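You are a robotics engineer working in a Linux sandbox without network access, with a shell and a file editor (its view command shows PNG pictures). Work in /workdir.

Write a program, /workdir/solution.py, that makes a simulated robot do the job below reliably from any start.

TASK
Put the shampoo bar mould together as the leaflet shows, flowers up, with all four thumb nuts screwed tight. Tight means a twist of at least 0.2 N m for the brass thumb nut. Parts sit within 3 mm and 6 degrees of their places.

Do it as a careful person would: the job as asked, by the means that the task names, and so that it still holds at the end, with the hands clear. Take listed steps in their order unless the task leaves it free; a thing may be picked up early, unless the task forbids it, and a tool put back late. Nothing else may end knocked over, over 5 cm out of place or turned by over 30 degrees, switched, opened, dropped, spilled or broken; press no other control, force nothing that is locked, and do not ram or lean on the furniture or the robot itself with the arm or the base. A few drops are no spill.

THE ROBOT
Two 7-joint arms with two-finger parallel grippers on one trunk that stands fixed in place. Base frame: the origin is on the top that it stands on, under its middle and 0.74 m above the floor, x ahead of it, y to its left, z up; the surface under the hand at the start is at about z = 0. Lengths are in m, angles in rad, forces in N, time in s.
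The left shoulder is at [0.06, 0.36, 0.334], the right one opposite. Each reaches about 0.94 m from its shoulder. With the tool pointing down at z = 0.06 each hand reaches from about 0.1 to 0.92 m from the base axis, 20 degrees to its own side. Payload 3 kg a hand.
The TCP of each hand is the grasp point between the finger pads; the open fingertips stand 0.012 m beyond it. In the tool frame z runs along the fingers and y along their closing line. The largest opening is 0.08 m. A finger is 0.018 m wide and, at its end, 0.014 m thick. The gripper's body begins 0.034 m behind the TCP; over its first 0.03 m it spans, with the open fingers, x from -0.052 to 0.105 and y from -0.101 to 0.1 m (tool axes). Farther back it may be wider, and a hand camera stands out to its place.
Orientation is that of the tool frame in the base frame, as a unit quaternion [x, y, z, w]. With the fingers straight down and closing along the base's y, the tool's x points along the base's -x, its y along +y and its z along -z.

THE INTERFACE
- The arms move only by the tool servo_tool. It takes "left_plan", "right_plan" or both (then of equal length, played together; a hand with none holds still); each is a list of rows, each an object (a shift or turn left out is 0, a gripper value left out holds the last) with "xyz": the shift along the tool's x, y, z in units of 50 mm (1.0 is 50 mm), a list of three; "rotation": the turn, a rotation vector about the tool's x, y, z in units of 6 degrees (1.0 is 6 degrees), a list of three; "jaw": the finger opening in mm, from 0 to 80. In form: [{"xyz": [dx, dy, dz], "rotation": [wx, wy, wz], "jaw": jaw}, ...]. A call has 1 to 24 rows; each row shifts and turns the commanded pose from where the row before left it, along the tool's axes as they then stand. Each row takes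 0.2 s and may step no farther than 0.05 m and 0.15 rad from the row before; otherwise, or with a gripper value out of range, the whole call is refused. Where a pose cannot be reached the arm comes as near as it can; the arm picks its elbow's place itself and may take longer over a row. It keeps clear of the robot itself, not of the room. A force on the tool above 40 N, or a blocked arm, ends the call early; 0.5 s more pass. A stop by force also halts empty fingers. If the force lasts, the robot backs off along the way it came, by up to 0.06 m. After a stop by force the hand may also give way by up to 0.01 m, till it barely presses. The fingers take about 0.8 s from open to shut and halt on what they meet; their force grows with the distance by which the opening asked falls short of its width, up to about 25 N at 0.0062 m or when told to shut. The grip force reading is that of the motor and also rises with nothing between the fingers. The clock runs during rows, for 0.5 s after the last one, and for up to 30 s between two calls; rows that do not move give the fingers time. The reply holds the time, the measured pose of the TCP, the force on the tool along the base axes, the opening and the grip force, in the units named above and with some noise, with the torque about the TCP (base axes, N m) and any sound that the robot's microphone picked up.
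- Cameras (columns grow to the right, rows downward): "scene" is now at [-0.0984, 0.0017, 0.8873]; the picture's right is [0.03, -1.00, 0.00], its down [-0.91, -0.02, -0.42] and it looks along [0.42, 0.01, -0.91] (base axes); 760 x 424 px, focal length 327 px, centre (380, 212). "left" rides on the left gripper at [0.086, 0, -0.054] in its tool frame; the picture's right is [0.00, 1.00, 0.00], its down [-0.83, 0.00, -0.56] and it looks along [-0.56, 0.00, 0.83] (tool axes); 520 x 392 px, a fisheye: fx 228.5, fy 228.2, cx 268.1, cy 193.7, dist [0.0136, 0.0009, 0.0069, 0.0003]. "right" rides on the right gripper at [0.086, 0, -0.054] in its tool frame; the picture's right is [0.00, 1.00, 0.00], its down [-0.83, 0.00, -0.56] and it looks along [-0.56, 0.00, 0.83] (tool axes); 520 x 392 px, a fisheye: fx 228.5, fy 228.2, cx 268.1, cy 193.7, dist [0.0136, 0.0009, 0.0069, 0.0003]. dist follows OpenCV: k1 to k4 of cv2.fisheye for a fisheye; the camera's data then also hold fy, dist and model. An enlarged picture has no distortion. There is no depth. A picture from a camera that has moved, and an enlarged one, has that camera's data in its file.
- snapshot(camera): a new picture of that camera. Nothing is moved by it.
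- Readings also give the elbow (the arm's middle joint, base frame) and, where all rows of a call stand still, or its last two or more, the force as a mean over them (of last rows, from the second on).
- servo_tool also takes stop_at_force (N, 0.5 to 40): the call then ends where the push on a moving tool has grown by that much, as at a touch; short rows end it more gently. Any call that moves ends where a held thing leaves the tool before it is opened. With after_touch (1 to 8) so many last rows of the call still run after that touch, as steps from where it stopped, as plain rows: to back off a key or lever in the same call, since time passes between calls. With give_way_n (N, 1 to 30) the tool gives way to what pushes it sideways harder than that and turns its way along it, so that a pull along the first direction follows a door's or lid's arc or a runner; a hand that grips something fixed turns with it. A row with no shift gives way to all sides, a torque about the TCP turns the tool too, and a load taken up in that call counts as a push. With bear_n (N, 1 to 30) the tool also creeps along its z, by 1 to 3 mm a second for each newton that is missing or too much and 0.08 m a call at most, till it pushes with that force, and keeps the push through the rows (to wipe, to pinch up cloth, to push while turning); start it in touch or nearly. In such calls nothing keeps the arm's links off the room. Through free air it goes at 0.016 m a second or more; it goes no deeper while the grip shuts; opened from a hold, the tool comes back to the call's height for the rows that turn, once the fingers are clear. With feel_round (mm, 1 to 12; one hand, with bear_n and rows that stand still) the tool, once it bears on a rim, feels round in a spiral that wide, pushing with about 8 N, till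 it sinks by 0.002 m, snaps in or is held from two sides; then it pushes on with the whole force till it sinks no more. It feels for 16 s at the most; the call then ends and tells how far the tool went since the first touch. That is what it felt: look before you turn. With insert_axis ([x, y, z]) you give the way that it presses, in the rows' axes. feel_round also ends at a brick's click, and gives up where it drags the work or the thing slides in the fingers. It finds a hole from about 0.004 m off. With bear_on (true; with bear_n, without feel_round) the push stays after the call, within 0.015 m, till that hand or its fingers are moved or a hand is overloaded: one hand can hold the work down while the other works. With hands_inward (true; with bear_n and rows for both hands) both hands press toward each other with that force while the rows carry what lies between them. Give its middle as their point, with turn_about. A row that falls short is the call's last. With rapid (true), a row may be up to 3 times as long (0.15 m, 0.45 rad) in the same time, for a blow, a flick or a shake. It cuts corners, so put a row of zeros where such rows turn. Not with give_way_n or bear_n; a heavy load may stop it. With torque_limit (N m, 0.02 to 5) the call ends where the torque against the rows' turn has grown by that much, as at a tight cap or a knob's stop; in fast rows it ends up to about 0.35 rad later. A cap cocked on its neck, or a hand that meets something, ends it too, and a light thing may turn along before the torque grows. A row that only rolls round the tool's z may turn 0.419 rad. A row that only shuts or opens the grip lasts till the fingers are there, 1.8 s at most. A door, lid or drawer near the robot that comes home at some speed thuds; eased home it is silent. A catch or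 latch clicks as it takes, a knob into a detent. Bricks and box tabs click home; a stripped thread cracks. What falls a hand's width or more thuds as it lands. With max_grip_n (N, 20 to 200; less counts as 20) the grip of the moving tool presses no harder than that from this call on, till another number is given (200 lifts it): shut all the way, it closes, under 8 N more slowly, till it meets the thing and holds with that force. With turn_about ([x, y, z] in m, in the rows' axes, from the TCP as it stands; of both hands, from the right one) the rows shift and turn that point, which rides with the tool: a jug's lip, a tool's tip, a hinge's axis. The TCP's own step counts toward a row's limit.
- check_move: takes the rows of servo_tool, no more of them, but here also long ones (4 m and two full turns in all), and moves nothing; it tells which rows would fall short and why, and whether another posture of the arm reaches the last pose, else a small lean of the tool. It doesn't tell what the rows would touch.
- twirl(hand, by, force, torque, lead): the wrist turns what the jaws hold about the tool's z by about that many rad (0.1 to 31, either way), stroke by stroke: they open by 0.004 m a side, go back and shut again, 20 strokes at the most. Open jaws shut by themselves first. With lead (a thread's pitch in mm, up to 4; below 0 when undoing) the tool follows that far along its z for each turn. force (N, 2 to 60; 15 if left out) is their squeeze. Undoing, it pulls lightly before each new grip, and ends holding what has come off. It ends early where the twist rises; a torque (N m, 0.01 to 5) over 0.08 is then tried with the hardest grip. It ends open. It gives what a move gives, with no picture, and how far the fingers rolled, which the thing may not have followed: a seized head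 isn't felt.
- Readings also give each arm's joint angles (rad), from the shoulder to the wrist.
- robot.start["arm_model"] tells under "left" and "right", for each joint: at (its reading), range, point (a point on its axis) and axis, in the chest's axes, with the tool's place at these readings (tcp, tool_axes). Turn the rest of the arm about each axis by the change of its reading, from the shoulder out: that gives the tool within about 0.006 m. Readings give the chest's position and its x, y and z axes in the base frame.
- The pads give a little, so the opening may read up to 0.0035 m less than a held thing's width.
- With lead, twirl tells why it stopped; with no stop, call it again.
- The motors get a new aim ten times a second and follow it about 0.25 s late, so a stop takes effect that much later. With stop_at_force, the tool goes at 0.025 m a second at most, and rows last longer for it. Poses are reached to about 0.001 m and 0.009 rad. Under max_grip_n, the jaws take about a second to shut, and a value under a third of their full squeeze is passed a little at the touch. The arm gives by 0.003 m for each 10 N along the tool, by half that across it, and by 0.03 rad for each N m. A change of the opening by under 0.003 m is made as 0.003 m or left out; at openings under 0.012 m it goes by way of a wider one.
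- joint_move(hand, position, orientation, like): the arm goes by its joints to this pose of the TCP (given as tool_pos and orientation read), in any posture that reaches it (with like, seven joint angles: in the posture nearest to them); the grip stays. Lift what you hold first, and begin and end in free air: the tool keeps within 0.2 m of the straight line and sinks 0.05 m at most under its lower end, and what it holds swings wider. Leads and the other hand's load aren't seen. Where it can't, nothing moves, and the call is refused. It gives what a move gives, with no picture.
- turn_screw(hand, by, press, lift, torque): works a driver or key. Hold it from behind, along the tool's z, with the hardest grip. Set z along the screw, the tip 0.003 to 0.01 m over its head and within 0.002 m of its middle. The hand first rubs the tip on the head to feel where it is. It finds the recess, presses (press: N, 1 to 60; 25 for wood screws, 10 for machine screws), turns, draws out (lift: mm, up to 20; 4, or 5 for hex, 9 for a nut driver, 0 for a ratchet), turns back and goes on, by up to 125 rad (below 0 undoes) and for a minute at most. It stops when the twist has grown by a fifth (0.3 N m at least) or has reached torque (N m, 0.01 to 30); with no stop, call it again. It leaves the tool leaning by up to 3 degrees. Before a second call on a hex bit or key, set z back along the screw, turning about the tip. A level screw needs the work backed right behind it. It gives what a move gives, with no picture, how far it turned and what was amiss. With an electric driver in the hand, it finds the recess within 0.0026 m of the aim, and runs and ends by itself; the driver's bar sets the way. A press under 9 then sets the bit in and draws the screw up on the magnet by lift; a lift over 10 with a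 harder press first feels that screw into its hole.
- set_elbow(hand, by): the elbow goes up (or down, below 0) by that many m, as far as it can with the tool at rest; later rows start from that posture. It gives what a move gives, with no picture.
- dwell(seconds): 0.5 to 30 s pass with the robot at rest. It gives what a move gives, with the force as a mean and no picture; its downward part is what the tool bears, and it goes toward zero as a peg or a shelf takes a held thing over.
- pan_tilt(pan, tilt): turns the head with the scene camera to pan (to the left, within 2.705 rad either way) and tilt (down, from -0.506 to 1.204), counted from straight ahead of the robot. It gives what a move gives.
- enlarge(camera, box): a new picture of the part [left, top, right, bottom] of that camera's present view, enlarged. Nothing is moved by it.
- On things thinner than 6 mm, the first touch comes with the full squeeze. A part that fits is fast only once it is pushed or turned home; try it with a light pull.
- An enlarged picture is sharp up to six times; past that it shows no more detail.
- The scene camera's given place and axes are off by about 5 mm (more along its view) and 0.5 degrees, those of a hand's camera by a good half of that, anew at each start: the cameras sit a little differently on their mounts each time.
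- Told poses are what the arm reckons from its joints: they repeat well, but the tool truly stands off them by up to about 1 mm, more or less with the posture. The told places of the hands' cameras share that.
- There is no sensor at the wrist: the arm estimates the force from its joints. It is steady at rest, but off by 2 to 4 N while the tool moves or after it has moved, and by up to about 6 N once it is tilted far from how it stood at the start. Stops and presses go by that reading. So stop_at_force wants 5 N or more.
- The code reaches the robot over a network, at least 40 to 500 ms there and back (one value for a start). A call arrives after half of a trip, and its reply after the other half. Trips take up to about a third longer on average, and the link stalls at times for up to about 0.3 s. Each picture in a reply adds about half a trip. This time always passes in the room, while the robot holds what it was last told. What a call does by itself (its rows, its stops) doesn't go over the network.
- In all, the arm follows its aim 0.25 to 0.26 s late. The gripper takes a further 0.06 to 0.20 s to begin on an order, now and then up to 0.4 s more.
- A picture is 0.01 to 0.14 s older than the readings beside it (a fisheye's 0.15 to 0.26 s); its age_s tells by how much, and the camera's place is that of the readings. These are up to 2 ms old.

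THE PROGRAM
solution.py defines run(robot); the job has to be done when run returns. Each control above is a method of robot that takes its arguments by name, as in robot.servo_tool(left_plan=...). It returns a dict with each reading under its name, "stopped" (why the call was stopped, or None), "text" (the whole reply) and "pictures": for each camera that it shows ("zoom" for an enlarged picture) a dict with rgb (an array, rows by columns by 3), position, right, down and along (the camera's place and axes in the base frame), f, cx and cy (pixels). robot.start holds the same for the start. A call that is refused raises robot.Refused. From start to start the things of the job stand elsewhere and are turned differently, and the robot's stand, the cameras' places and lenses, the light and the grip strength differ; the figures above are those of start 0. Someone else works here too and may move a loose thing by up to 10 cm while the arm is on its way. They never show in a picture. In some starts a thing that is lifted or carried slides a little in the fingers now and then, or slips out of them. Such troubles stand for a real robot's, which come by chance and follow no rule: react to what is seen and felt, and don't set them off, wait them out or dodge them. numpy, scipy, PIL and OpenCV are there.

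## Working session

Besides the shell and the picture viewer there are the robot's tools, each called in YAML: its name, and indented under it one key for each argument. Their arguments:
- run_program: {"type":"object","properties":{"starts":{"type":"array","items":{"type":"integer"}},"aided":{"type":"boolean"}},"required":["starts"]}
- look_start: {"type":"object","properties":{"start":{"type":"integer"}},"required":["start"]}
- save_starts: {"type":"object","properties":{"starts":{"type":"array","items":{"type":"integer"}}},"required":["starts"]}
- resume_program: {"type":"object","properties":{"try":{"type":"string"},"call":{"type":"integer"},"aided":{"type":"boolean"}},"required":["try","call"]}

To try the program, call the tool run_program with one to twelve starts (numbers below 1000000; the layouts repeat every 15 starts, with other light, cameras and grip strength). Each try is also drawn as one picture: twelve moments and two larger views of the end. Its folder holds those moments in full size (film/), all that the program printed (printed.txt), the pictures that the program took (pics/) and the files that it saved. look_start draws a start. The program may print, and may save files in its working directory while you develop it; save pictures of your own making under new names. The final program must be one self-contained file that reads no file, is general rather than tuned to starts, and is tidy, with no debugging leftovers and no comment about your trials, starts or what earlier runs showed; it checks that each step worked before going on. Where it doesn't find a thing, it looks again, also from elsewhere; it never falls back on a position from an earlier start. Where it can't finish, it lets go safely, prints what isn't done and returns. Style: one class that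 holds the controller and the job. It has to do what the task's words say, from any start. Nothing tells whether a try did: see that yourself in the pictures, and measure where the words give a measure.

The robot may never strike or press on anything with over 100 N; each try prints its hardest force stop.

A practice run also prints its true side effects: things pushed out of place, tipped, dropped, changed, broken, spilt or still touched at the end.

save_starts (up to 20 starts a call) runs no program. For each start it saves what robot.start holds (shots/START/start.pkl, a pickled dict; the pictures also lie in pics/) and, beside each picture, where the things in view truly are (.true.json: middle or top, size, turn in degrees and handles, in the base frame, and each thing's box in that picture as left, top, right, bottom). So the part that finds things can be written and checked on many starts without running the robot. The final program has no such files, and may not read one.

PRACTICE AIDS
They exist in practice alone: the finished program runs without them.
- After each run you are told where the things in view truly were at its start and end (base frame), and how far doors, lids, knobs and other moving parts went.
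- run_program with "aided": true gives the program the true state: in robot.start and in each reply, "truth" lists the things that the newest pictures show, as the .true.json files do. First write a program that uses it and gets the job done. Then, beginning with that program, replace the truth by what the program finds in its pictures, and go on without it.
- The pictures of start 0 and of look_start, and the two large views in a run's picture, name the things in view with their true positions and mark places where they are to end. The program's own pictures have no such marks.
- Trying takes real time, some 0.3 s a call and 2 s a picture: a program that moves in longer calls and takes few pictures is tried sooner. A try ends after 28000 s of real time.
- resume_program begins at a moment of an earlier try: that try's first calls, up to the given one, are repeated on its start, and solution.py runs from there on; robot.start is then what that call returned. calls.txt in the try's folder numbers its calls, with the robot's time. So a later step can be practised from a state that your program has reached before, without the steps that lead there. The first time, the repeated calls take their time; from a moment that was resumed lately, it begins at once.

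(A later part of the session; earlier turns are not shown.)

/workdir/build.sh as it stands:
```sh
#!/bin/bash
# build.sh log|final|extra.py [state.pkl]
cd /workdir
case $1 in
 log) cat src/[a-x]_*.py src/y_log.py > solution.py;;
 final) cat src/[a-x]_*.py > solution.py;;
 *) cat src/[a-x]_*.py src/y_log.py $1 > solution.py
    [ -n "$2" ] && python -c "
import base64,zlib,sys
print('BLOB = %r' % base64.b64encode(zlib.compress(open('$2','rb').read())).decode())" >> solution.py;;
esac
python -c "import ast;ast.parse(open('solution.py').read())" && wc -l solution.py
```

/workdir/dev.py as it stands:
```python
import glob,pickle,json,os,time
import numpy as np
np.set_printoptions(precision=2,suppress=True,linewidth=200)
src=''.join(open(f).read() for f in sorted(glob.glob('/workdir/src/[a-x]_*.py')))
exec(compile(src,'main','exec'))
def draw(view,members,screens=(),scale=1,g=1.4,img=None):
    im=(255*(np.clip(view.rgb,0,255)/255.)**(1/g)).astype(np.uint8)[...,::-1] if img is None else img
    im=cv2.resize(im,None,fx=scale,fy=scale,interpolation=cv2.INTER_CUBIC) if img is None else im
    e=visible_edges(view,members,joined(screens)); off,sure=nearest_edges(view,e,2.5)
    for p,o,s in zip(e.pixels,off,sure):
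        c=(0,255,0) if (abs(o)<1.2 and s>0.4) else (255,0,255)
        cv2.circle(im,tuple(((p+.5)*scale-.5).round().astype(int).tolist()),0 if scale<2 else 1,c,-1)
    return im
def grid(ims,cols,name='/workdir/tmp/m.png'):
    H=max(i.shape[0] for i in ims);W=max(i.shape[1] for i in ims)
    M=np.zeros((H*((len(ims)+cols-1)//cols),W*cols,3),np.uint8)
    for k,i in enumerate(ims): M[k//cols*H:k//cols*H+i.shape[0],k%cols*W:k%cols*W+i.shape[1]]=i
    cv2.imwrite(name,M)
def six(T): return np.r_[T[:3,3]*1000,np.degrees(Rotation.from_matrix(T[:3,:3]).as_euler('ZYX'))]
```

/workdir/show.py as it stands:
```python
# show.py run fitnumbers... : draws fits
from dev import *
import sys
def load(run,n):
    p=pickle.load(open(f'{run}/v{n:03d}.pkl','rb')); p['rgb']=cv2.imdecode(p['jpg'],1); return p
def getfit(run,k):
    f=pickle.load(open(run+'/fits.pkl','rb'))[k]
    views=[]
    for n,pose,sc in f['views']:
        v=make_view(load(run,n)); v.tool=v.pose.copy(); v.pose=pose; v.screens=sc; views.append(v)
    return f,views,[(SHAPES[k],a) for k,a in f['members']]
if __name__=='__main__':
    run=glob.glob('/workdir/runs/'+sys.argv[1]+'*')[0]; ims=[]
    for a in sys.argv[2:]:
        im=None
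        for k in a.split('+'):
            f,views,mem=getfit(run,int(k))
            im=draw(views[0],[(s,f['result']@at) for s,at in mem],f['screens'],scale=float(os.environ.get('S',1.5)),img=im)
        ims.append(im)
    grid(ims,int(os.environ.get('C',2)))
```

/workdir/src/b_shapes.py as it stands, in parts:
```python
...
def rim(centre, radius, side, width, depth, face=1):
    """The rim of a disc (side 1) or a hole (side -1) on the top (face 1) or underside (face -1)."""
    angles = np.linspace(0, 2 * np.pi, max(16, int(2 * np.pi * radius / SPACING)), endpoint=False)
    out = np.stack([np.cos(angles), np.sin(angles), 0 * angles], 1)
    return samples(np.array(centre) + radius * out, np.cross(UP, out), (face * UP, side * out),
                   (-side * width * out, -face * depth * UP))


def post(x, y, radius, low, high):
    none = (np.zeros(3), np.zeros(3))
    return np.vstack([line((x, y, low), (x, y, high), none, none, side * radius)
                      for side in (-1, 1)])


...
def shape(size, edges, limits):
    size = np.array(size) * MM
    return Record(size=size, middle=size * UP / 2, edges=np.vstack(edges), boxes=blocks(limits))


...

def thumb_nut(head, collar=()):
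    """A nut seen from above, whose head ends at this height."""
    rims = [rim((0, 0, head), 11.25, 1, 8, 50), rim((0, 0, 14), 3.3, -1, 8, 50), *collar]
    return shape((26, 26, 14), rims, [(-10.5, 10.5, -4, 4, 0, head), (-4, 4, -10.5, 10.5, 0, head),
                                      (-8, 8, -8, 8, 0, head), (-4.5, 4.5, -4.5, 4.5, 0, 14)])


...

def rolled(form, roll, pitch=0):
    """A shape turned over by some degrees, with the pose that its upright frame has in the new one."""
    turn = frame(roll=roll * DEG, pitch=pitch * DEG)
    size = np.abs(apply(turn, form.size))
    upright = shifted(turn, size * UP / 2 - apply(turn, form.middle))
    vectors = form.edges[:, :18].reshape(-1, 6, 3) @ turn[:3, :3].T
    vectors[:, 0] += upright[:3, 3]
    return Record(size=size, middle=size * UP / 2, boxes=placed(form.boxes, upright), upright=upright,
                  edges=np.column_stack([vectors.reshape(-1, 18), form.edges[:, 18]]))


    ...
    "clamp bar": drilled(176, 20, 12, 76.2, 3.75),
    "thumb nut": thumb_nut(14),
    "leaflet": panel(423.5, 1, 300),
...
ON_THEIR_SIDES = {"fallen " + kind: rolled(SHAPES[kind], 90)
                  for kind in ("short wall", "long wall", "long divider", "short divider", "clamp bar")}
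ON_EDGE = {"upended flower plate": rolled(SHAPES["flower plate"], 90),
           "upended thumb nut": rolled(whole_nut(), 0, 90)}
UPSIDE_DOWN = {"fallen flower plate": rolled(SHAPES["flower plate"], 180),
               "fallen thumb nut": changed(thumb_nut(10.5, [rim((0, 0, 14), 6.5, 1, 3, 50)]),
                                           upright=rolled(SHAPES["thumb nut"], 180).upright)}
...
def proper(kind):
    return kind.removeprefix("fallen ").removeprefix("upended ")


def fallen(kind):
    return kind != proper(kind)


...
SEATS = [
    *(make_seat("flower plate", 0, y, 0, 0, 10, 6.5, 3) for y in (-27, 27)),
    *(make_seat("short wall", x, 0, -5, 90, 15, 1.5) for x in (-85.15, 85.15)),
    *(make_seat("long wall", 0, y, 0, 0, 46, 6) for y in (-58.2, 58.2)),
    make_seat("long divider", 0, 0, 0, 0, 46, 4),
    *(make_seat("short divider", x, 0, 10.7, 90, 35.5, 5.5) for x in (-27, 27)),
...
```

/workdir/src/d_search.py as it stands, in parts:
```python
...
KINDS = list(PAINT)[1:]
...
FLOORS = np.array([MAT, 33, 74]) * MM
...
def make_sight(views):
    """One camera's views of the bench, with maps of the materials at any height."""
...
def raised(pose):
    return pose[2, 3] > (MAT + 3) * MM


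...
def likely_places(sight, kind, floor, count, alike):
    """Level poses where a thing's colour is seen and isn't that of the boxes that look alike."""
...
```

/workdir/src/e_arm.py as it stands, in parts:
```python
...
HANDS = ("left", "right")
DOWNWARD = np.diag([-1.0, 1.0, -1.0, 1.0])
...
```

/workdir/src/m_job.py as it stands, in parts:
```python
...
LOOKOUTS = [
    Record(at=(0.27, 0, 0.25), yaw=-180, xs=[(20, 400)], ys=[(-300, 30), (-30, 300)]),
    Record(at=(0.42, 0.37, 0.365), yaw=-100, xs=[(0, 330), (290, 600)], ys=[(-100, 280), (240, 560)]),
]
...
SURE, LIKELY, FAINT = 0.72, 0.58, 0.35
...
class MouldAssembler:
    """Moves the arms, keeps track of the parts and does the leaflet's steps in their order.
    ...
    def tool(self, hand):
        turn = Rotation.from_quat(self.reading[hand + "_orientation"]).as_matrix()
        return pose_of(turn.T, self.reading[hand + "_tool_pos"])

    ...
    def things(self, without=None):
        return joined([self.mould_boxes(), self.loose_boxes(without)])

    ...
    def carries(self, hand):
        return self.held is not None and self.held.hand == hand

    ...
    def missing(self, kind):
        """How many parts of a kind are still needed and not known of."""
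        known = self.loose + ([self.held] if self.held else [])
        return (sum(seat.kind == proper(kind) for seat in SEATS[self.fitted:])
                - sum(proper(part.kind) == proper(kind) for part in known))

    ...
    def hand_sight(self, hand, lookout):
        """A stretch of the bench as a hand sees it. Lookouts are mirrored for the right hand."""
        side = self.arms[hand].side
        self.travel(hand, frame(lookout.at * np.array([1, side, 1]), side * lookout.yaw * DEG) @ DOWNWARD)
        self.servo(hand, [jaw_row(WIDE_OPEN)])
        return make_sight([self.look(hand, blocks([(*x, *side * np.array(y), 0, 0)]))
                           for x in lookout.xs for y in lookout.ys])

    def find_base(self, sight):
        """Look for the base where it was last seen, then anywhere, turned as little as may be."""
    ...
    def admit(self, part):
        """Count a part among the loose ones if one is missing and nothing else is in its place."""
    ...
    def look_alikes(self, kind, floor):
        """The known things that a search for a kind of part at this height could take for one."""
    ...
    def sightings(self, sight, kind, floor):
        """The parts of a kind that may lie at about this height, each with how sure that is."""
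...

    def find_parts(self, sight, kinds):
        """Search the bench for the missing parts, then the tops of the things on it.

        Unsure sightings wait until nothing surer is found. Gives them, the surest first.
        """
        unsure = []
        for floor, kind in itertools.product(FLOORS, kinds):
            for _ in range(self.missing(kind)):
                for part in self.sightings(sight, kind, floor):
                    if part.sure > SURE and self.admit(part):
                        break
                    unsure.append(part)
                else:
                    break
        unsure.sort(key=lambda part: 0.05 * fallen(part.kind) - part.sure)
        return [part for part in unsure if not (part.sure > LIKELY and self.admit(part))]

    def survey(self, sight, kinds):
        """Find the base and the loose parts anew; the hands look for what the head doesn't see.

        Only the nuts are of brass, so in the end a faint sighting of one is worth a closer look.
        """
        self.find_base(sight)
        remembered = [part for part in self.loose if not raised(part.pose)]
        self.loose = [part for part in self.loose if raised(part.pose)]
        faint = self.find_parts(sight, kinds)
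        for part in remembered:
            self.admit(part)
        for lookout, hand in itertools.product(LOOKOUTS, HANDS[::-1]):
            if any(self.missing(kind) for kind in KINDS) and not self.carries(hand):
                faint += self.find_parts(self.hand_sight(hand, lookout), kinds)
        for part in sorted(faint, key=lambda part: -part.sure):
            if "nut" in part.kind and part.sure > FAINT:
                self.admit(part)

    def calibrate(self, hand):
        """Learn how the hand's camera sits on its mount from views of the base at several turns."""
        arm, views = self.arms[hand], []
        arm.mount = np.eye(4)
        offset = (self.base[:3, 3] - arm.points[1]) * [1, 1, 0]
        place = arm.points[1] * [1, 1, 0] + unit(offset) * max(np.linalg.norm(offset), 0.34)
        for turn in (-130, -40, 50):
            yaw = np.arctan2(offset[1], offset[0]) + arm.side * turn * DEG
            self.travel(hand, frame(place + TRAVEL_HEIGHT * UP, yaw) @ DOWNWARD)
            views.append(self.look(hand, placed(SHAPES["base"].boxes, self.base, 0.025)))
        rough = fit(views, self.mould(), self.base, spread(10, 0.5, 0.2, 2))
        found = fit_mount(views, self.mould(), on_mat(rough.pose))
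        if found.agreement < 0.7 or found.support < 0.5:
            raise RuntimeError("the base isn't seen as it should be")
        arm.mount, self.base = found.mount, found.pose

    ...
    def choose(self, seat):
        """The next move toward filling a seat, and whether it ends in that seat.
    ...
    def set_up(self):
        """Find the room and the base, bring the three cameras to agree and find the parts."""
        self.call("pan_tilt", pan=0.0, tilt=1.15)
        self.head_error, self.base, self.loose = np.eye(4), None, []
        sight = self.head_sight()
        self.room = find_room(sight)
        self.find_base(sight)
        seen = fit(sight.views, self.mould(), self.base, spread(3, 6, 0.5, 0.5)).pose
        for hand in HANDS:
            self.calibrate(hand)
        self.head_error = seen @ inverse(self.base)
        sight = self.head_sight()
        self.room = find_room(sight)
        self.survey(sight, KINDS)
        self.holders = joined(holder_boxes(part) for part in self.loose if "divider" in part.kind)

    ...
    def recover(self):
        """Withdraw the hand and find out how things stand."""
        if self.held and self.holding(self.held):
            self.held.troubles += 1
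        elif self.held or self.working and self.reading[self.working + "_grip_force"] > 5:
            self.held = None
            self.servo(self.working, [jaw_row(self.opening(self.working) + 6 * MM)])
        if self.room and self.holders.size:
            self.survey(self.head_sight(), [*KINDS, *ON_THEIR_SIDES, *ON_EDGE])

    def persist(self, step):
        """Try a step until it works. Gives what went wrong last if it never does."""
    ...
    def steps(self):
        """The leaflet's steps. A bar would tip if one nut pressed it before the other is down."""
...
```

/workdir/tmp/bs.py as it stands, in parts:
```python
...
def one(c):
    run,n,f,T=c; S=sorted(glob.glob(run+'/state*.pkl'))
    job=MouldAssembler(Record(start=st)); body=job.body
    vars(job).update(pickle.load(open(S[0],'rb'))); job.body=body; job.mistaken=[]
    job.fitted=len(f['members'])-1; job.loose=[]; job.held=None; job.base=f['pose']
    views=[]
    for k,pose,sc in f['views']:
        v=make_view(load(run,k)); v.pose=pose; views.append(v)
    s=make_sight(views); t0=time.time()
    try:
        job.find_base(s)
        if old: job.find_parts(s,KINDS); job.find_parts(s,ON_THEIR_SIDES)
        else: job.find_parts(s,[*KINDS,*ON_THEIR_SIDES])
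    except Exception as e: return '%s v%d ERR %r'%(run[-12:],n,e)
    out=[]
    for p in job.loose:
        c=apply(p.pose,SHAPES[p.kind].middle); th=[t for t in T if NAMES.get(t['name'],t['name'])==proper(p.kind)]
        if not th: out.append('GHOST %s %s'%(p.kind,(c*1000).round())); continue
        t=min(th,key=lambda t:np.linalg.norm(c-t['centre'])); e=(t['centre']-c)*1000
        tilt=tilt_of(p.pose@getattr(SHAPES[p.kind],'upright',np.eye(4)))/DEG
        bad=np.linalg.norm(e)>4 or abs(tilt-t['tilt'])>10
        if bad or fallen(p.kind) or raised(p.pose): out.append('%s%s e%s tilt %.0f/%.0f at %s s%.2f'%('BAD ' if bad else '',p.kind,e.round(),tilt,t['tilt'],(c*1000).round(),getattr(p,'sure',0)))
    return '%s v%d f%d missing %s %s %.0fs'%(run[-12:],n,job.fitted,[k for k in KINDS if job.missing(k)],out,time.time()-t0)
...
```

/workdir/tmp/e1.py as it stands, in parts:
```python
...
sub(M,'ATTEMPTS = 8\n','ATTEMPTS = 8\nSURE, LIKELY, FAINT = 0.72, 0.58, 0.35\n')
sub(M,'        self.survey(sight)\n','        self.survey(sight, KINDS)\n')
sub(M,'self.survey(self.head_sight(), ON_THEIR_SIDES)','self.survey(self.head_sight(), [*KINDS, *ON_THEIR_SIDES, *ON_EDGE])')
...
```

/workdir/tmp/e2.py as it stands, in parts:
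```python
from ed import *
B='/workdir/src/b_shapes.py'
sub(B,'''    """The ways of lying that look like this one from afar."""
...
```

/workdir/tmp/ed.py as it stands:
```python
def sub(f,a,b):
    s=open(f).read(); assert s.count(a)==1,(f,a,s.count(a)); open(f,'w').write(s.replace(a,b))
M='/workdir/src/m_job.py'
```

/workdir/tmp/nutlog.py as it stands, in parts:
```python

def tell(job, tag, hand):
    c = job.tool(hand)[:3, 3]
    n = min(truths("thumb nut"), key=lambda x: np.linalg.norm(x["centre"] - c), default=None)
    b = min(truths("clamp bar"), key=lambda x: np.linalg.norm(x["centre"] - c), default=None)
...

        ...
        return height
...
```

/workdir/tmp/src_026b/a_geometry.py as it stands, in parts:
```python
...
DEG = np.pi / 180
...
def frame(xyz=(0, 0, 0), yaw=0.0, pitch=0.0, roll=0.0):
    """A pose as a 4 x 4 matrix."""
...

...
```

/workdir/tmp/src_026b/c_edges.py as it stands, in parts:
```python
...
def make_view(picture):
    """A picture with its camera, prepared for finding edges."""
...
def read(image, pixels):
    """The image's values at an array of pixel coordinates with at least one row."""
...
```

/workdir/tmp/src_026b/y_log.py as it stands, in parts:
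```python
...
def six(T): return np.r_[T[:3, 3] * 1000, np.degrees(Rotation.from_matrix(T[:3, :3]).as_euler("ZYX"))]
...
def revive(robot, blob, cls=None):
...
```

```bash
cd /workdir; export PYTHONPATH=$PYTHONPATH:.:tmp OMP_NUM_THREADS=1; cat > tmp/ds.py <<'E'
# ds.py run view kinds : sightings in detail
import sys
from bs import *
import bs
run=glob.glob('/workdir/runs/'+sys.argv[1]+'*')[0]; n=int(sys.argv[2])
F=pickle.load(open(run+'/fits.pkl','rb'))
f=next(f for f in F if f['views'][0][0]==n and len(f['views'])>1)
fb=[g for g in F if g['members'][0][0]=='base' and g['views'][0][0]<=n][-1]
S=sorted(glob.glob(run+'/state*.pkl'))
job=MouldAssembler(Record(start=st)); vars(job).update(pickle.load(open(S[0],'rb'))); job.mistaken=[]
job.fitted=len(fb['members'])-1; job.held=None; job.base=fb['result']; job.loose=[]
views=[]
for k,pose,sc in f['views']:
    v=make_view(load(run,k)); v.pose=pose; v.screens=sc; views.append(v)
T=[t for k,_,_ in f['views'] for t in load(run,k)['truth']]
s=make_sight(views)
for kind in sys.argv[3:]:
    print(kind,sorted({(*t['centre'],t['tilt']) for t in T if proper(kind) in t['name']}))
    for floor in FLOORS:
        t0=time.time(); P=likely_places(s,kind,floor,12,job.look_alikes(kind,floor))
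        print(' floor',floor,[six(p)[[0,1,3]].round().tolist() for p in P])
        for p in job.sightings(s,kind,floor): print('    ',six(p.pose).round(),'%.2f'%p.sure)
        print('  %.1fs'%(time.time()-t0))
E
python tmp/ds.py 026_start172 11 "thumb nut" "upended thumb nut"; python tmp/ds.py 026_start172 28 "upended flower plate";  python tmp/ds.py 026_start177 129 "thumb nut" "upended thumb nut"
```

```text
thumb nut [(0.13, -0.102, 0.007, 0), (0.239, -0.324, 0.007, 0), (0.246, -0.06, 0.015, 0), (0.311, -0.299, 0.009, 16)]
 floor 0.008199999999999999 [[246.0, -60.0, 0.0], [126.0, -102.0, 0.0], [236.0, -320.0, 0.0], [306.0, -296.0, 0.0], [306.0, 328.0, 0.0], [378.0, 328.0, 0.0], [320.0, 324.0, 0.0], [344.0, 328.0, 0.0], [364.0, 328.0, 0.0], [422.0, 330.0, 0.0], [392.0, 320.0, 0.0], [408.0, 330.0, 0.0]]
     [246. -61.   8.   0.  -0.   0.] 0.72
     [ 130. -103.    0.   -0.   -0.   -0.] 0.71
     [ 240. -324.    0.    0.   -0.   -0.] 0.57
     [ 311. -301.   -0.   -0.   -0.    0.] 0.64
     [319. 322.   8.   0.  -0.  -0.] 0.10
  1.7s
 floor 0.033 [[234.0, -58.0, 0.0], [120.0, -98.0, 0.0], [226.0, -312.0, 0.0], [294.0, -288.0, 0.0], [294.0, 320.0, 0.0], [318.0, 320.0, 0.0], [362.0, 320.0, 0.0], [332.0, 320.0, 0.0], [346.0, 320.0, 0.0], [376.0, 320.0, 0.0], [408.0, 320.0, 0.0], [390.0, 320.0, 0.0]]
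  1.2s
 floor 0.074 [[218.0, -56.0, 0.0], [108.0, -94.0, 0.0], [208.0, -296.0, 0.0], [274.0, -274.0, 0.0], [276.0, 304.0, 0.0], [332.0, 304.0, 0.0], [298.0, 306.0, 0.0], [318.0, 304.0, 0.0], [350.0, 306.0, 0.0], [384.0, 306.0, 0.0], [368.0, 306.0, 0.0], [222.0, -296.0, 0.0]]
  1.2s
upended thumb nut [(0.13, -0.102, 0.007, 0), (0.239, -0.324, 0.007, 0), (0.246, -0.06, 0.015, 0), (0.311, -0.299, 0.009, 16)]
 floor 0.008199999999999999 [[244.0, -60.0, 0.0], [126.0, -100.0, 0.0], [234.0, -320.0, 0.0], [304.0, -294.0, 0.0], [364.0, 322.0, 0.0], [244.0, -48.0, 0.0], [244.0, -72.0, 0.0], [126.0, -112.0, 0.0], [318.0, 322.0, 0.0], [300.0, 322.0, 0.0], [236.0, -308.0, 0.0], [342.0, 322.0, 0.0]]
     [ 249.  -60.    8. -179.   -0.    0.] 0.61
     [ 133. -102.    0. -179.   -0.    0.] 0.56
     [ 241. -326.    0.  136.   -0.    0.] 0.58
     [ 249.  -60.    8. -178.   -0.    0.] 0.63
     [ 249.  -60.    8. -179.   -0.    0.] 0.65
     [ 133. -103.   -0.  167.    0.   -0.] 0.55
     [ 323.  323.    8. -126.   -0.    0.] 0.24
     [297. 326.   8. -79.  -0.  -0.] 0.27
     [ 241. -326.    0.  139.   -0.   -0.] 0.58
  9.8s
 floor 0.033 [[234.0, -58.0, 0.0], [120.0, -98.0, 0.0], [224.0, -310.0, 0.0], [292.0, -286.0, 0.0], [234.0, -70.0, 0.0], [120.0, -86.0, 0.0], [234.0, -46.0, 0.0], [350.0, 314.0, 0.0], [118.0, -110.0, 0.0], [306.0, 312.0, 0.0], [224.0, -322.0, 0.0], [362.0, 312.0, 0.0]]
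  6.0s
 floor 0.074 [[108.0, -92.0, 0.0], [218.0, -56.0, 0.0], [208.0, -294.0, 0.0], [274.0, -272.0, 0.0], [108.0, -104.0, 0.0], [218.0, -44.0, 0.0], [328.0, 296.0, 0.0], [208.0, -306.0, 0.0], [286.0, 296.0, 0.0], [216.0, -68.0, 0.0], [376.0, 300.0, 0.0], [350.0, 296.0, 0.0]]
  6.2s
upended flower plate [(0.283, 0.075, 0.033, 0), (0.373, 0.067, 0.052, 90)]
 floor 0.008199999999999999 [[460.0, 92.0, 15.0], [384.0, 72.0, 15.0], [392.0, 64.0, 24.0], [386.0, 82.0, 6.0], [466.0, 84.0, 6.0], [462.0, 102.0, 27.0], [532.0, 48.0, 90.0], [532.0, -30.0, 90.0], [558.0, -8.0, 87.0], [552.0, 58.0, 96.0], [542.0, -36.0, 102.0], [522.0, 56.0, 102.0]]
     [437.  86.  19.  16.   8.   0.] 0.26
     [373.  67.  28.  17.  -0.   0.] 0.76
     [375.  63.  28.  21.   0.   0.] 0.34
     [373.  73.  32.  12.  12.  -2.] 0.23
     [447.  89.  19.  17.   7.  -0.] 0.26
  3.3s
 floor 0.033 [[370.0, 68.0, 18.0], [294.0, 48.0, 15.0], [446.0, 90.0, 15.0], [284.0, 36.0, 24.0], [456.0, 102.0, 24.0], [452.0, 82.0, 6.0], [538.0, -22.0, 90.0], [538.0, 56.0, 90.0], [518.0, -30.0, 96.0], [514.0, 54.0, 90.0], [368.0, 78.0, 6.0], [350.0, 52.0, 6.0]]
     [373.  67.  28.  17.  -0.   0.] 0.75
     [291.  45.  37.  14.  -0.  -0.] 0.25
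     [441.  88.  21.  16.   8.   0.] 0.24
     [353.  69.  37.  11.  12.  -1.] 0.18
     [352.  56.  28.  10.   0.   1.] 0.29
  3.5s
 floor 0.074 [[342.0, 64.0, 15.0], [266.0, 42.0, 15.0], [418.0, 86.0, 15.0], [256.0, 30.0, 24.0], [424.0, 78.0, 6.0], [246.0, 46.0, 6.0], [428.0, 98.0, 24.0], [336.0, 72.0, 6.0], [504.0, -10.0, 87.0], [488.0, -30.0, 96.0], [480.0, 48.0, 96.0], [460.0, 38.0, 138.0]]
     [372.  67.  28.  17.  -0.   0.] 0.76
     [285.  43.  38.  15.  -0.  -0.] 0.28
     [271.  51.  38.  14.   0.  -0.] 0.27
     [360.  72.  38.  12.  -0.  -0.] 0.20
  3.9s
thumb nut [(0.057, -0.158, 0.012, 90), (0.254, 0.208, 0.093, 0), (0.257, 0.008, 0.095, 0), (0.406, 0.21, 0.093, 0)]
 floor 0.008199999999999999 [[54.0, -158.0, 0.0], [278.0, 184.0, 0.0], [284.0, 46.0, 0.0], [286.0, 32.0, 0.0], [270.0, 46.0, 0.0], [284.0, 60.0, 0.0], [264.0, 186.0, 0.0], [284.0, 74.0, 0.0]]
     [242.  58.  70.   0.  40.  -0.] 0.27
  2.7s
 floor 0.033 [[50.0, -154.0, 0.0], [268.0, 180.0, 0.0], [274.0, 44.0, 0.0], [274.0, 58.0, 0.0], [268.0, 30.0, 0.0], [260.0, 46.0, 0.0], [274.0, 72.0, 0.0], [254.0, 180.0, 0.0]]
  2.5s
 floor 0.074 [[42.0, -148.0, 0.0], [248.0, 170.0, 0.0], [256.0, 44.0, 0.0], [256.0, 30.0, 0.0], [262.0, 6.0, 0.0], [256.0, 58.0, 0.0], [242.0, 44.0, 0.0]]
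  1.7s
upended thumb nut [(0.057, -0.158, 0.012, 90), (0.254, 0.208, 0.093, 0), (0.257, 0.008, 0.095, 0), (0.406, 0.21, 0.093, 0)]
 floor 0.008199999999999999 [[56.0, -158.0, 0.0], [276.0, 44.0, 0.0], [274.0, 56.0, 0.0], [274.0, 68.0, 0.0], [274.0, 80.0, 0.0], [274.0, 92.0, 0.0], [274.0, 104.0, 0.0], [268.0, 182.0, 0.0], [272.0, 32.0, 0.0], [274.0, 116.0, 0.0], [54.0, -146.0, 0.0], [272.0, 128.0, 0.0]]
     [  58. -159.    0. -129.   -0.    0.] 0.74
     [  54. -156.    0. -180.    0.    0.] 0.61
  21.5s
 floor 0.033 [[50.0, -154.0, 0.0], [264.0, 44.0, 0.0], [264.0, 56.0, 0.0], [264.0, 68.0, 0.0], [264.0, 80.0, 0.0], [262.0, 92.0, 0.0], [260.0, 32.0, 0.0], [262.0, 104.0, 0.0], [258.0, 176.0, 0.0], [262.0, 116.0, 0.0], [50.0, -142.0, 0.0], [262.0, 128.0, 0.0]]
     [266.  61.  73. -46. -39.  41.] 0.28
  27.7s
 floor 0.074 [[42.0, -146.0, 0.0], [246.0, 42.0, 0.0], [246.0, 54.0, 0.0], [246.0, 66.0, 0.0], [246.0, 78.0, 0.0], [244.0, 90.0, 0.0], [246.0, 30.0, 0.0], [244.0, 102.0, 0.0], [244.0, 166.0, 0.0], [244.0, 114.0, 0.0], [234.0, 168.0, 0.0], [44.0, -158.0, 0.0]]
     [268.  42.  27. 178.   0.  -0.] 0.23
  15.0s
```

```bash
cd /workdir; export PYTHONPATH=$PYTHONPATH:.:tmp OMP_NUM_THREADS=1; cat > tmp/e4.py <<'E'
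from ed import *
B='/workdir/src/b_shapes.py'
s=open(M).read(); a=s.index('    def find_parts(self'); b=s.index('    def calibrate(')
s=s[:a]+'''    def find_parts(self, sight, kinds):
        """Search the bench for the missing parts, then the tops of things. Gives the unsure sightings."""
        unsure = []
        for floor, kind in itertools.product(FLOORS, kinds):
            for _ in range(self.missing(kind)):
                for part in self.sightings(sight, kind, floor):
                    if part.sure > (SURE if fallen(kind) or raised(part.pose) else LIKELY) and self.admit(part):
                        break
                    unsure.append(part)
                else:
                    break
        return unsure

    def survey(self, sight, tipped_kinds=()):
        """Find the base and the loose parts anew; the hands look for what the head doesn't see.

        Unsure sightings count last. As only the nuts are of brass, a faint one of these will do.
        """
        self.find_base(sight)
        remembered = [part for part in self.loose if not raised(part.pose)]
        self.loose = [part for part in self.loose if raised(part.pose)]
        unsure = self.find_parts(sight, KINDS)
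        for part in remembered:
            self.admit(part)
        unsure += self.find_parts(sight, tipped_kinds)
        for lookout, hand in itertools.product(LOOKOUTS, HANDS[::-1]):
            if any(self.missing(kind) for kind in KINDS) and not self.carries(hand):
                unsure += self.find_parts(self.hand_sight(hand, lookout), [*KINDS, *tipped_kinds])
        for part in sorted(unsure, key=lambda part: -part.sure):
            if part.sure > (FAINT if "nut" in part.kind else LIKELY):
                self.admit(part)

'''+s[b:]
open(M,'w').write(s)
sub(M,'self.survey(sight, KINDS)','self.survey(sight)')
sub(M,'[*KINDS, *ON_THEIR_SIDES, *ON_EDGE])','ON_THEIR_SIDES | ON_EDGE)')
s=open(B).read(); a=s.index('def thumb_nut('); b=s.index('def rolled(')
s=s[:a]+'''def disc(radius, low, high):
    """Box limits that fill a round body."""
    return [(-x * radius, x * radius, -y * radius, y * radius, low, high)
            for x, y in ((0.94, 0.36), (0.71, 0.71), (0.36, 0.94))]


def thumb_nut(low, high, collar=()):
    """A nut seen from above, whose head lies between these heights."""
    rims = [rim((0, 0, high), 11.25, 1, 8, 50), rim((0, 0, 14), 3.3, -1, 8, 50), *collar]
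    return shape((26, 26, 14), rims, disc(11.25, low, high) + disc(6.5, 0, 14))


def whole_nut():
    """A nut as it looks from any side."""
    ends = [rim((0, 0, z), radius, side, 3, 50, face) for z, radius, side, face in
            ((14, 11.7, 1, 1), (14, 3.3, -1, 1), (4, 11.7, 1, -1), (0, 6.5, 1, -1), (0, 3.3, -1, -1))]
    return shape((24, 24, 14), ends + [post(0, 0, 12, 4, 14), post(0, 0, 6.5, 0, 4)],
                 disc(12, 4, 14) + disc(6.5, 0, 4) + [(-12, 12, -1, 1, 4, 14)])


'''+s[b:]
open(B,'w').write(s)
sub(B,'"thumb nut": thumb_nut(14)','"thumb nut": thumb_nut(4, 14)')
sub(B,'thumb_nut(10.5, [','thumb_nut(0, 10.5, [')
sub('/workdir/tmp/bs.py','else: job.find_parts(s,[*KINDS,*ON_THEIR_SIDES])','''else:
            job.hand_sight=None; import __main__; LOOKOUTS[:]=[]; job.survey(s,ON_THEIR_SIDES|ON_EDGE)''')
E
python tmp/e4.py; timeout 570 python tmp/bs.py 026_start172 026_start177 026_start166 026_start173 026_start169 2>&1 | cut -c1-260
```

```text
026_start166 v11 f0 missing [] ['BAD upended thumb nut e[-3. -0. -5.] tilt 90/0 at [100. -19.  12.] s0.53'] 65s
026_start166 v144 f14 missing [] ['BAD upended thumb nut e[-3. -0. -5.] tilt 90/0 at [100. -19.  12.] s0.49'] 70s
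026_start169 v11 f0 missing [] ['BAD thumb nut e[1. 2. 2.] tilt 17/38 at [ 198. -172.    8.] s0.83'] 10s
026_start169 v78 f9 missing ['clamp bar'] ['BAD thumb nut e[2. 2. 2.] tilt 17/37 at [ 197. -172.    8.] s0.74'] 15s
026_start172 v11 f0 missing [] ['BAD thumb nut e[-0.  2.  2.] tilt 0/16 at [ 311. -301.    7.] s0.64', 'BAD upended thumb nut e[-3.  1. -5.] tilt 90/0 at [ 242. -325.   12.] s0.61'] 47s
026_start172 v22 f1 missing [] ['BAD thumb nut e[-0.  2.  2.] tilt 0/16 at [ 311. -301.    7.] s0.67'] 8s
026_start172 v28 f1 missing [] ['BAD thumb nut e[-0.  2.  2.] tilt 0/16 at [ 311. -301.    7.] s0.63', 'upended flower plate e[ 0. -0. -0.] tilt 90/90 at [373.  67.  52.] s0.76'] 17s
026_start172 v94 f1 missing [] ['BAD thumb nut e[-0.  2.  2.] tilt 0/16 at [ 311. -301.    7.] s0.65', 'upended flower plate e[ 0. -0. -0.] tilt 90/90 at [370.  66.  52.] s0.78'] 17s
026_start172 v99 f1 missing [] ['BAD thumb nut e[-0.  2.  2.] tilt 0/16 at [ 311. -301.    7.] s0.60', 'upended flower plate e[ 1. -0. -1.] tilt 90/90 at [378.  66.  53.] s0.76'] 73s
026_start173 v11 f0 missing [] [] 12s
026_start173 v152 f14 missing [] [] 3s
026_start177 v11 f0 missing [] ['BAD long divider e[-5. -1. -0.] tilt 1/0 at [498. 111.  31.] s0.81'] 11s
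026_start177 v129 f14 missing [] ['upended thumb nut e[-1.  1.  0.] tilt 90/90 at [  58. -159.   12.] s0.78'] 12s
026_start177 v179 f14 missing [] ['BAD thumb nut e[1. 3. 5.] tilt 0/90 at [239. 304.  15.] s0.62'] 3s
```

```bash
cd /workdir; export PYTHONPATH=$PYTHONPATH:.:tmp OMP_NUM_THREADS=1; diff -r tmp/src_026b src | grep -c '^[<>]'; grep -n "def sightings\|def find_parts\|def survey\|def check_there\|def stands\|def at_rest\|def disc\|def doubles\|def turned" src/*.py; sed -n '/def survey/,/def calibrate/p' src/m_job.py; ls /tmp/bash_jobs.1000 | wc -l; pgrep -af "python" | head
```

```text
187
src/b_shapes.py:112:def disc(radius, low, high):
src/b_shapes.py:175:def doubles(kind):
src/b_shapes.py:181:def turned(kind, pose):
src/b_shapes.py:207:def stands(kind, lying):
src/b_shapes.py:221:def at_rest(kind, pose):
src/m_job.py:305:    def sightings(self, sight, kind, floor):
src/m_job.py:316:    def find_parts(self, sight, kinds):
src/m_job.py:329:    def survey(self, sight, tipped_kinds=()):
src/m_job.py:626:    def check_there(self, part, there):
src/y_log.py:73:    def survey(self, sight, *a):
    def survey(self, sight, tipped_kinds=()):
        """Find the base and the loose parts anew; the hands look for what the head doesn't see.

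        Unsure sightings count last. As only the nuts are of brass, a faint one of these will do.
        """
        self.find_base(sight)
        remembered = [part for part in self.loose if not raised(part.pose)]
        self.loose = [part for part in self.loose if raised(part.pose)]
        unsure = self.find_parts(sight, KINDS)
        for part in remembered:
            self.admit(part)
        unsure += self.find_parts(sight, tipped_kinds)
        for lookout, hand in itertools.product(LOOKOUTS, HANDS[::-1]):
            if any(self.missing(kind) for kind in KINDS) and not self.carries(hand):
                unsure += self.find_parts(self.hand_sight(hand, lookout), [*KINDS, *tipped_kinds])
        for part in sorted(unsure, key=lambda part: -part.sure):
            if part.sure > (FAINT if "nut" in part.kind else LIKELY):
                self.admit(part)

    def calibrate(self, hand):
3
```

```bash
cd /workdir; for s in 166 172 173 177; do echo == $s; ls runs/026_start$s/state* | xargs -n1 basename | tr '\n' ' '; echo; done; sed -n '68,73p' runs/026_start172/calls.txt | cut -c1-120; grep -n "^DONE" runs/026_start166/log.txt | tail -6; grep -n "^DONE" runs/026_start173/log.txt | tail -5;  grep -n "^DONE" runs/026_start177/log.txt | tail -5
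```

```text
== 166
state052.pkl state072.pkl state093.pkl state116.pkl state138.pkl state159.pkl state181.pkl state202.pkl state223.pkl state244.pkl state269.pkl state291.pkl state331.pkl state363.pkl state387.pkl state432.pkl state476.pkl state498.pkl state517.pkl state735.pkl state736.pkl 
== 172
state027.pkl state047.pkl state214.pkl state221.pkl 
== 173
state027.pkl state047.pkl state069.pkl state090.pkl state111.pkl state138.pkl state159.pkl state184.pkl state247.pkl state272.pkl state293.pkl state318.pkl state341.pkl state361.pkl state400.pkl state450.pkl state483.pkl state504.pkl state524.pkl state561.pkl 
== 177
state027.pkl state047.pkl state069.pkl state090.pkl state111.pkl state138.pkl state159.pkl state188.pkl state209.pkl state230.pkl state251.pkl state272.pkl state294.pkl state314.pkl state336.pkl state381.pkl state415.pkl state437.pkl state457.pkl state630.pkl state631.pkl 
68 118.6 s servo_tool
69 120.0 s servo_tool
70 121.9 s joint_move
71 123.0 s servo_tool
72 126.0 s joint_move
73 126.1 s snapshot
989:DONE screw thumb nut fitted 13 call 432 t 740 real 685 s
1059:DONE screw thumb nut fitted 13 call 476 t 810 real 515 s
1103:DONE fill thumb nut fitted 14 call 498 t 842 real 143 s
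1137:DONE screw thumb nut fitted 14 call 517 t 899 real 290 s
3562:DONE fill thumb nut fitted 14 call 735 t 1347 real 1386 s
3564:DONE clear_away  fitted 14 call 736 t 1358 real 23 s
916:DONE screw thumb nut fitted 13 call 483 t 721 real 393 s
955:DONE fill thumb nut fitted 14 call 504 t 755 real 110 s
988:DONE screw thumb nut fitted 14 call 524 t 814 real 306 s
1034:DONE fill thumb nut fitted 14 call 561 t 818 real 108 s
1035:DONE clear_away  fitted 14 call 561 t 818 real 0 s
755:DONE screw thumb nut fitted 13 call 415 t 717 real 475 s
807:DONE fill thumb nut fitted 14 call 437 t 751 real 156 s
838:DONE screw thumb nut fitted 14 call 457 t 812 real 352 s
1634:DONE fill thumb nut fitted 14 call 630 t 1125 real 929 s
1636:DONE clear_away  fitted 14 call 631 t 1135 real 18 s
```

```bash
cd /workdir; export PYTHONPATH=$PYTHONPATH:.:tmp OMP_NUM_THREADS=1; python - <<'E'
from ed import *
sub(M,'key=lambda part: -part.sure):','key=lambda part: 0.1 * fallen(part.kind) - part.sure):')
E
cat > tmp/t5.py <<'E'
import warnings; warnings.filterwarnings("ignore")
from show import *
st=pickle.load(open('shots/0/start.pkl','rb'))
def trial(s,state,fitted,part,keep=False):
    job=MouldAssembler(Record(start=st)); vars(job).update(pickle.load(open(f'runs/026_start{s}/state{state}.pkl','rb')))
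    job.mistaken=[]; job.refused=[]; job.held=None; job.fitted=fitted
    job.loose=[p for p in job.loose if keep and proper(p.kind)!=proper(part.kind)]+[part]; T=time.time()
    try:
        plan,fits=job.choose(SEATS[fitted]); print(s,part.kind,plan.hand,fits,'cost %.1f'%plan.cost,'pick',six(plan.pick.tool@DOWNWARD).round(),'put',six(plan.put.tool@DOWNWARD).round(),'goal',six(plan.goal).round(),'drop',plan.put.height,'%.1fs'%(time.time()-T))
    except RuntimeError as e: print(s,part.kind,six(part.pose).round(),e,'%.1fs'%(time.time()-T))
trial(172,'047',1,Record(kind='upended flower plate',pose=frame([.373,.067,.028],17*DEG)),True)
for a in (-129,-38,51,142,0,90,180,-90):
    trial(177,'457',14,Record(kind='upended thumb nut',pose=frame([.058,-.159,0],a*DEG)))
trial(177,'457',14,Record(kind='upended thumb nut',pose=frame([.24,.307,.0082],0.3)))
trial(173,'524',14,Record(kind='thumb nut',pose=frame([0.199,-0.378,0.002],0,-15*DEG)))
trial(173,'524',14,Record(kind='thumb nut',pose=frame([0.199,-0.378,0.004],0,-27*DEG)))
trial(166,'517',14,Record(kind='thumb nut',pose=frame([0.097,-0.019,0.0])))
E
python tmp/t5.py; grep "find_part thumb nut" runs/026_start166/log.txt | grep -v "v144\|v11,\|v2," | awk '{print $2}' | uniq -c | head -8
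```

```text
172 upended flower plate right False cost 4.3 pick [425.  83.  70.  17.   0.   0.] put [394. -57.  48. 135.   0. -24.] goal [445. -83.  10. 135.   0. -24.] drop 0.0 3.6s
177 upended thumb nut [  58. -159.    0. -129.    0.    0.] no thumb nut is found that can be taken 2.2s
177 upended thumb nut [  58. -159.    0.  -38.    0.    0.] no thumb nut is found that can be taken 0.9s
177 upended thumb nut right False cost 15.2 pick [  61. -155.   17. -129.  -25.    0.] put [238. 310.  25.  45.  29.  -0.] goal [ 230.  302.   11. -135.  -54.    0.] drop 0.0 1.1s
177 upended thumb nut [  58. -159.    0.  142.    0.    0.] no thumb nut is found that can be taken 0.9s
177 upended thumb nut right False cost 16.3 pick [  68. -159.   19.    0.   55.    0.] put [ 280.  312.   28. -135.  -17.    0.] goal [ 269.  301.   13. -135.  -72.   -0.] drop 0.0 1.2s
177 upended thumb nut right False cost 19.5 pick [  58. -154.   22.   90.   25.    9.] put [ 240.  313.   28. -135.  -29.    0.] goal [ 230.  302.   11. -135.  -54.    0.] drop 0.0 0.5s
177 upended thumb nut right False cost 23.9 pick [  50. -159.   20.  180.   45.    9.] put [ 240.  312.   27. -135.  -27.    0.] goal [ 229.  301.   13. -135.  -72.   -0.] drop 0.0 0.9s
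177 upended thumb nut [  58. -159.    0.  -90.    0.    0.] no thumb nut is found that can be taken 0.6s
177 upended thumb nut right False cost 18.4 pick [ 245.  308.   28. -163.  -25.    9.] put [239. 311.  26.  45.  29.  -0.] goal [ 230.  302.   11. -135.  -54.    0.] drop 0.0 0.5s
173 thumb nut right False cost 11.3 pick [ 204. -378.   21.    0.   40.    0.] put [242. 214.  29.  45.  40.  -0.] goal [238. 210.  10.  45. -15.   0.] drop 0.0 1.8s
173 thumb nut right False cost 13.0 pick [ 202. -378.   23.    0.   38.    0.] put [240. 212.  30.  45.  38.  -0.] goal [238. 210.  11.  45. -27.   0.] drop 0.0 1.9s
166 thumb nut left True cost 3.1 pick [ 97. -19.  14. 165.   0.   0.] put [371.  19. 102.  -9.   0.  -0.] goal [ 371.   19.   87. -174.   -0.    0.] drop 0.0 0.4s
     75 v15,16
     71 v17,18
     32 v19,20,21,22
      7 v23,24,25,26
     26 v148,149
     93 v150,151
     46 v152,153,154,155
     89 v156,157,158,159
```

```bash
cd /workdir; export PYTHONPATH=$PYTHONPATH:.:tmp OMP_NUM_THREADS=1; cat > tmp/mk.py <<'E'
# mk.py (run state call fitted laststep)... : a resume build that dispatches on the robot's time
import sys,glob,base64,zlib,subprocess
rows=[]
for spec in sys.argv[1:]:
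    run,state,call,first,last,lost=spec.split(',')
    run=glob.glob('/workdir/runs/'+run+'*')[0]
    t=float(next(l for l in open(run+'/calls.txt') if l.split()[0]==call).split()[1])
    rows.append((t,base64.b64encode(zlib.compress(open(f'{run}/state{state}.pkl','rb').read())).decode(),int(first),int(last),lost))
open('/workdir/tmp/xr.py','w').write(open('/workdir/tmp/nutlog.py').read()+'\nCASES = %r\n'%rows+'''
MAX_MISHAPS = 5
def main(robot):
    t, blob, first, last, lost = min(CASES, key=lambda c: abs(c[0] - robot.start["time"]))
    job = revive(robot, blob)
    def work():
        job.held, job.refused, job.mistaken = None, [], []
        if lost != "-":
            job.working = "left"
            job.loose = [p for p in job.loose if lost not in p.kind]
            job.persist(job.recover)
        for name, step in job.steps()[first:last + 1]:
            trouble = job.persist(step)
            print(name, trouble)
            if trouble: break
    return job, work
''')
subprocess.run(['/workdir/build.sh','tmp/xr.py'])
E
python tmp/mk.py 026_start172,047,72,2,3,plate 026_start177,457,470,19,19,nut 026_start173,524,524,19,19,nut 026_start166,517,517,19,19,nut; sed -n '470p;517p;524p' runs/026_start177/calls.txt
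```

```text
2140 solution.py
470 835.6 s joint_move
517 921.9 s enlarge
524 938.7 s joint_move
```

resume_program:
  try: "026_start172"
  call: 72
  aided: true

```text
start 172: the program ran to its end; ended at 228 s after 64 calls; force stops 0; side effects: none; picture: runs/027_start172/film.png
truly, at the start (base frame, m): mould base middle [0.274, 0.1, 0.053], turned 18.0 degrees; flower plate middle [0.428, -0.07, 0.013], turned 0.0 degrees; short wall middle [0.368, 0.372, 0.034], turned 0.0 degrees; long wall middle [0.368, 0.28, 0.031], turned 0.0 degrees; short divider middle [0.428, -0.205, 0.026], turned 0.0 degrees; clamp bar middle [0.458, 0.509, 0.014], turned -8.0 degrees; flower plate middle [0.428, -0.148, 0.013], turned 0.0 degrees; short wall middle [0.368, 0.418, 0.034], turned 0.0 degrees; long wall middle [0.368, 0.326, 0.031], turned 0.0 degrees; short divider middle [0.428, -0.252, 0.026], turned 0.0 degrees; clamp bar middle [0.316, -0.132, 0.014], turned 93.0 degrees; long divider middle [0.493, 0.11, 0.031], turned -90.0 degrees; brass thumb nut middle [0.246, -0.06, 0.015], turned -90.0 degrees; brass thumb nut middle [0.13, -0.102, 0.007], turned -17.0 degrees; brass thumb nut middle [0.311, -0.299, 0.009], turned -103.0 degrees; brass thumb nut middle [0.239, -0.324, 0.007], turned 79.0 degrees
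truly, at the end (base frame, m): mould base middle [0.274, 0.1, 0.053], turned 18.0 degrees; flower plate middle [0.283, 0.075, 0.033], turned 19.0 degrees; short wall middle [0.193, 0.073, 0.048], turned -72.0 degrees; long wall middle [0.368, 0.28, 0.031], turned 0.0 degrees; short divider middle [0.428, -0.205, 0.026], turned 0.0 degrees; clamp bar middle [0.458, 0.509, 0.014], turned -8.0 degrees; flower plate middle [0.266, 0.126, 0.033], turned -162.0 degrees; short wall middle [0.368, 0.418, 0.034], turned 0.0 degrees; long wall middle [0.368, 0.326, 0.031], turned 0.0 degrees; short divider middle [0.428, -0.252, 0.026], turned 0.0 degrees; clamp bar middle [0.316, -0.132, 0.014], turned 93.0 degrees; long divider middle [0.493, 0.11, 0.031], turned -90.0 degrees; brass thumb nut middle [0.246, -0.06, 0.015], turned -90.0 degrees; brass thumb nut middle [0.13, -0.102, 0.007], turned -17.0 degrees; brass thumb nut middle [0.311, -0.299, 0.009], turned -103.0 degrees; brass thumb nut middle [0.239, -0.324, 0.007], turned 79.0 degrees
fit a flower plate None
fit a short wall None
fitted 3 calls 64 views 19 time 227.3
```

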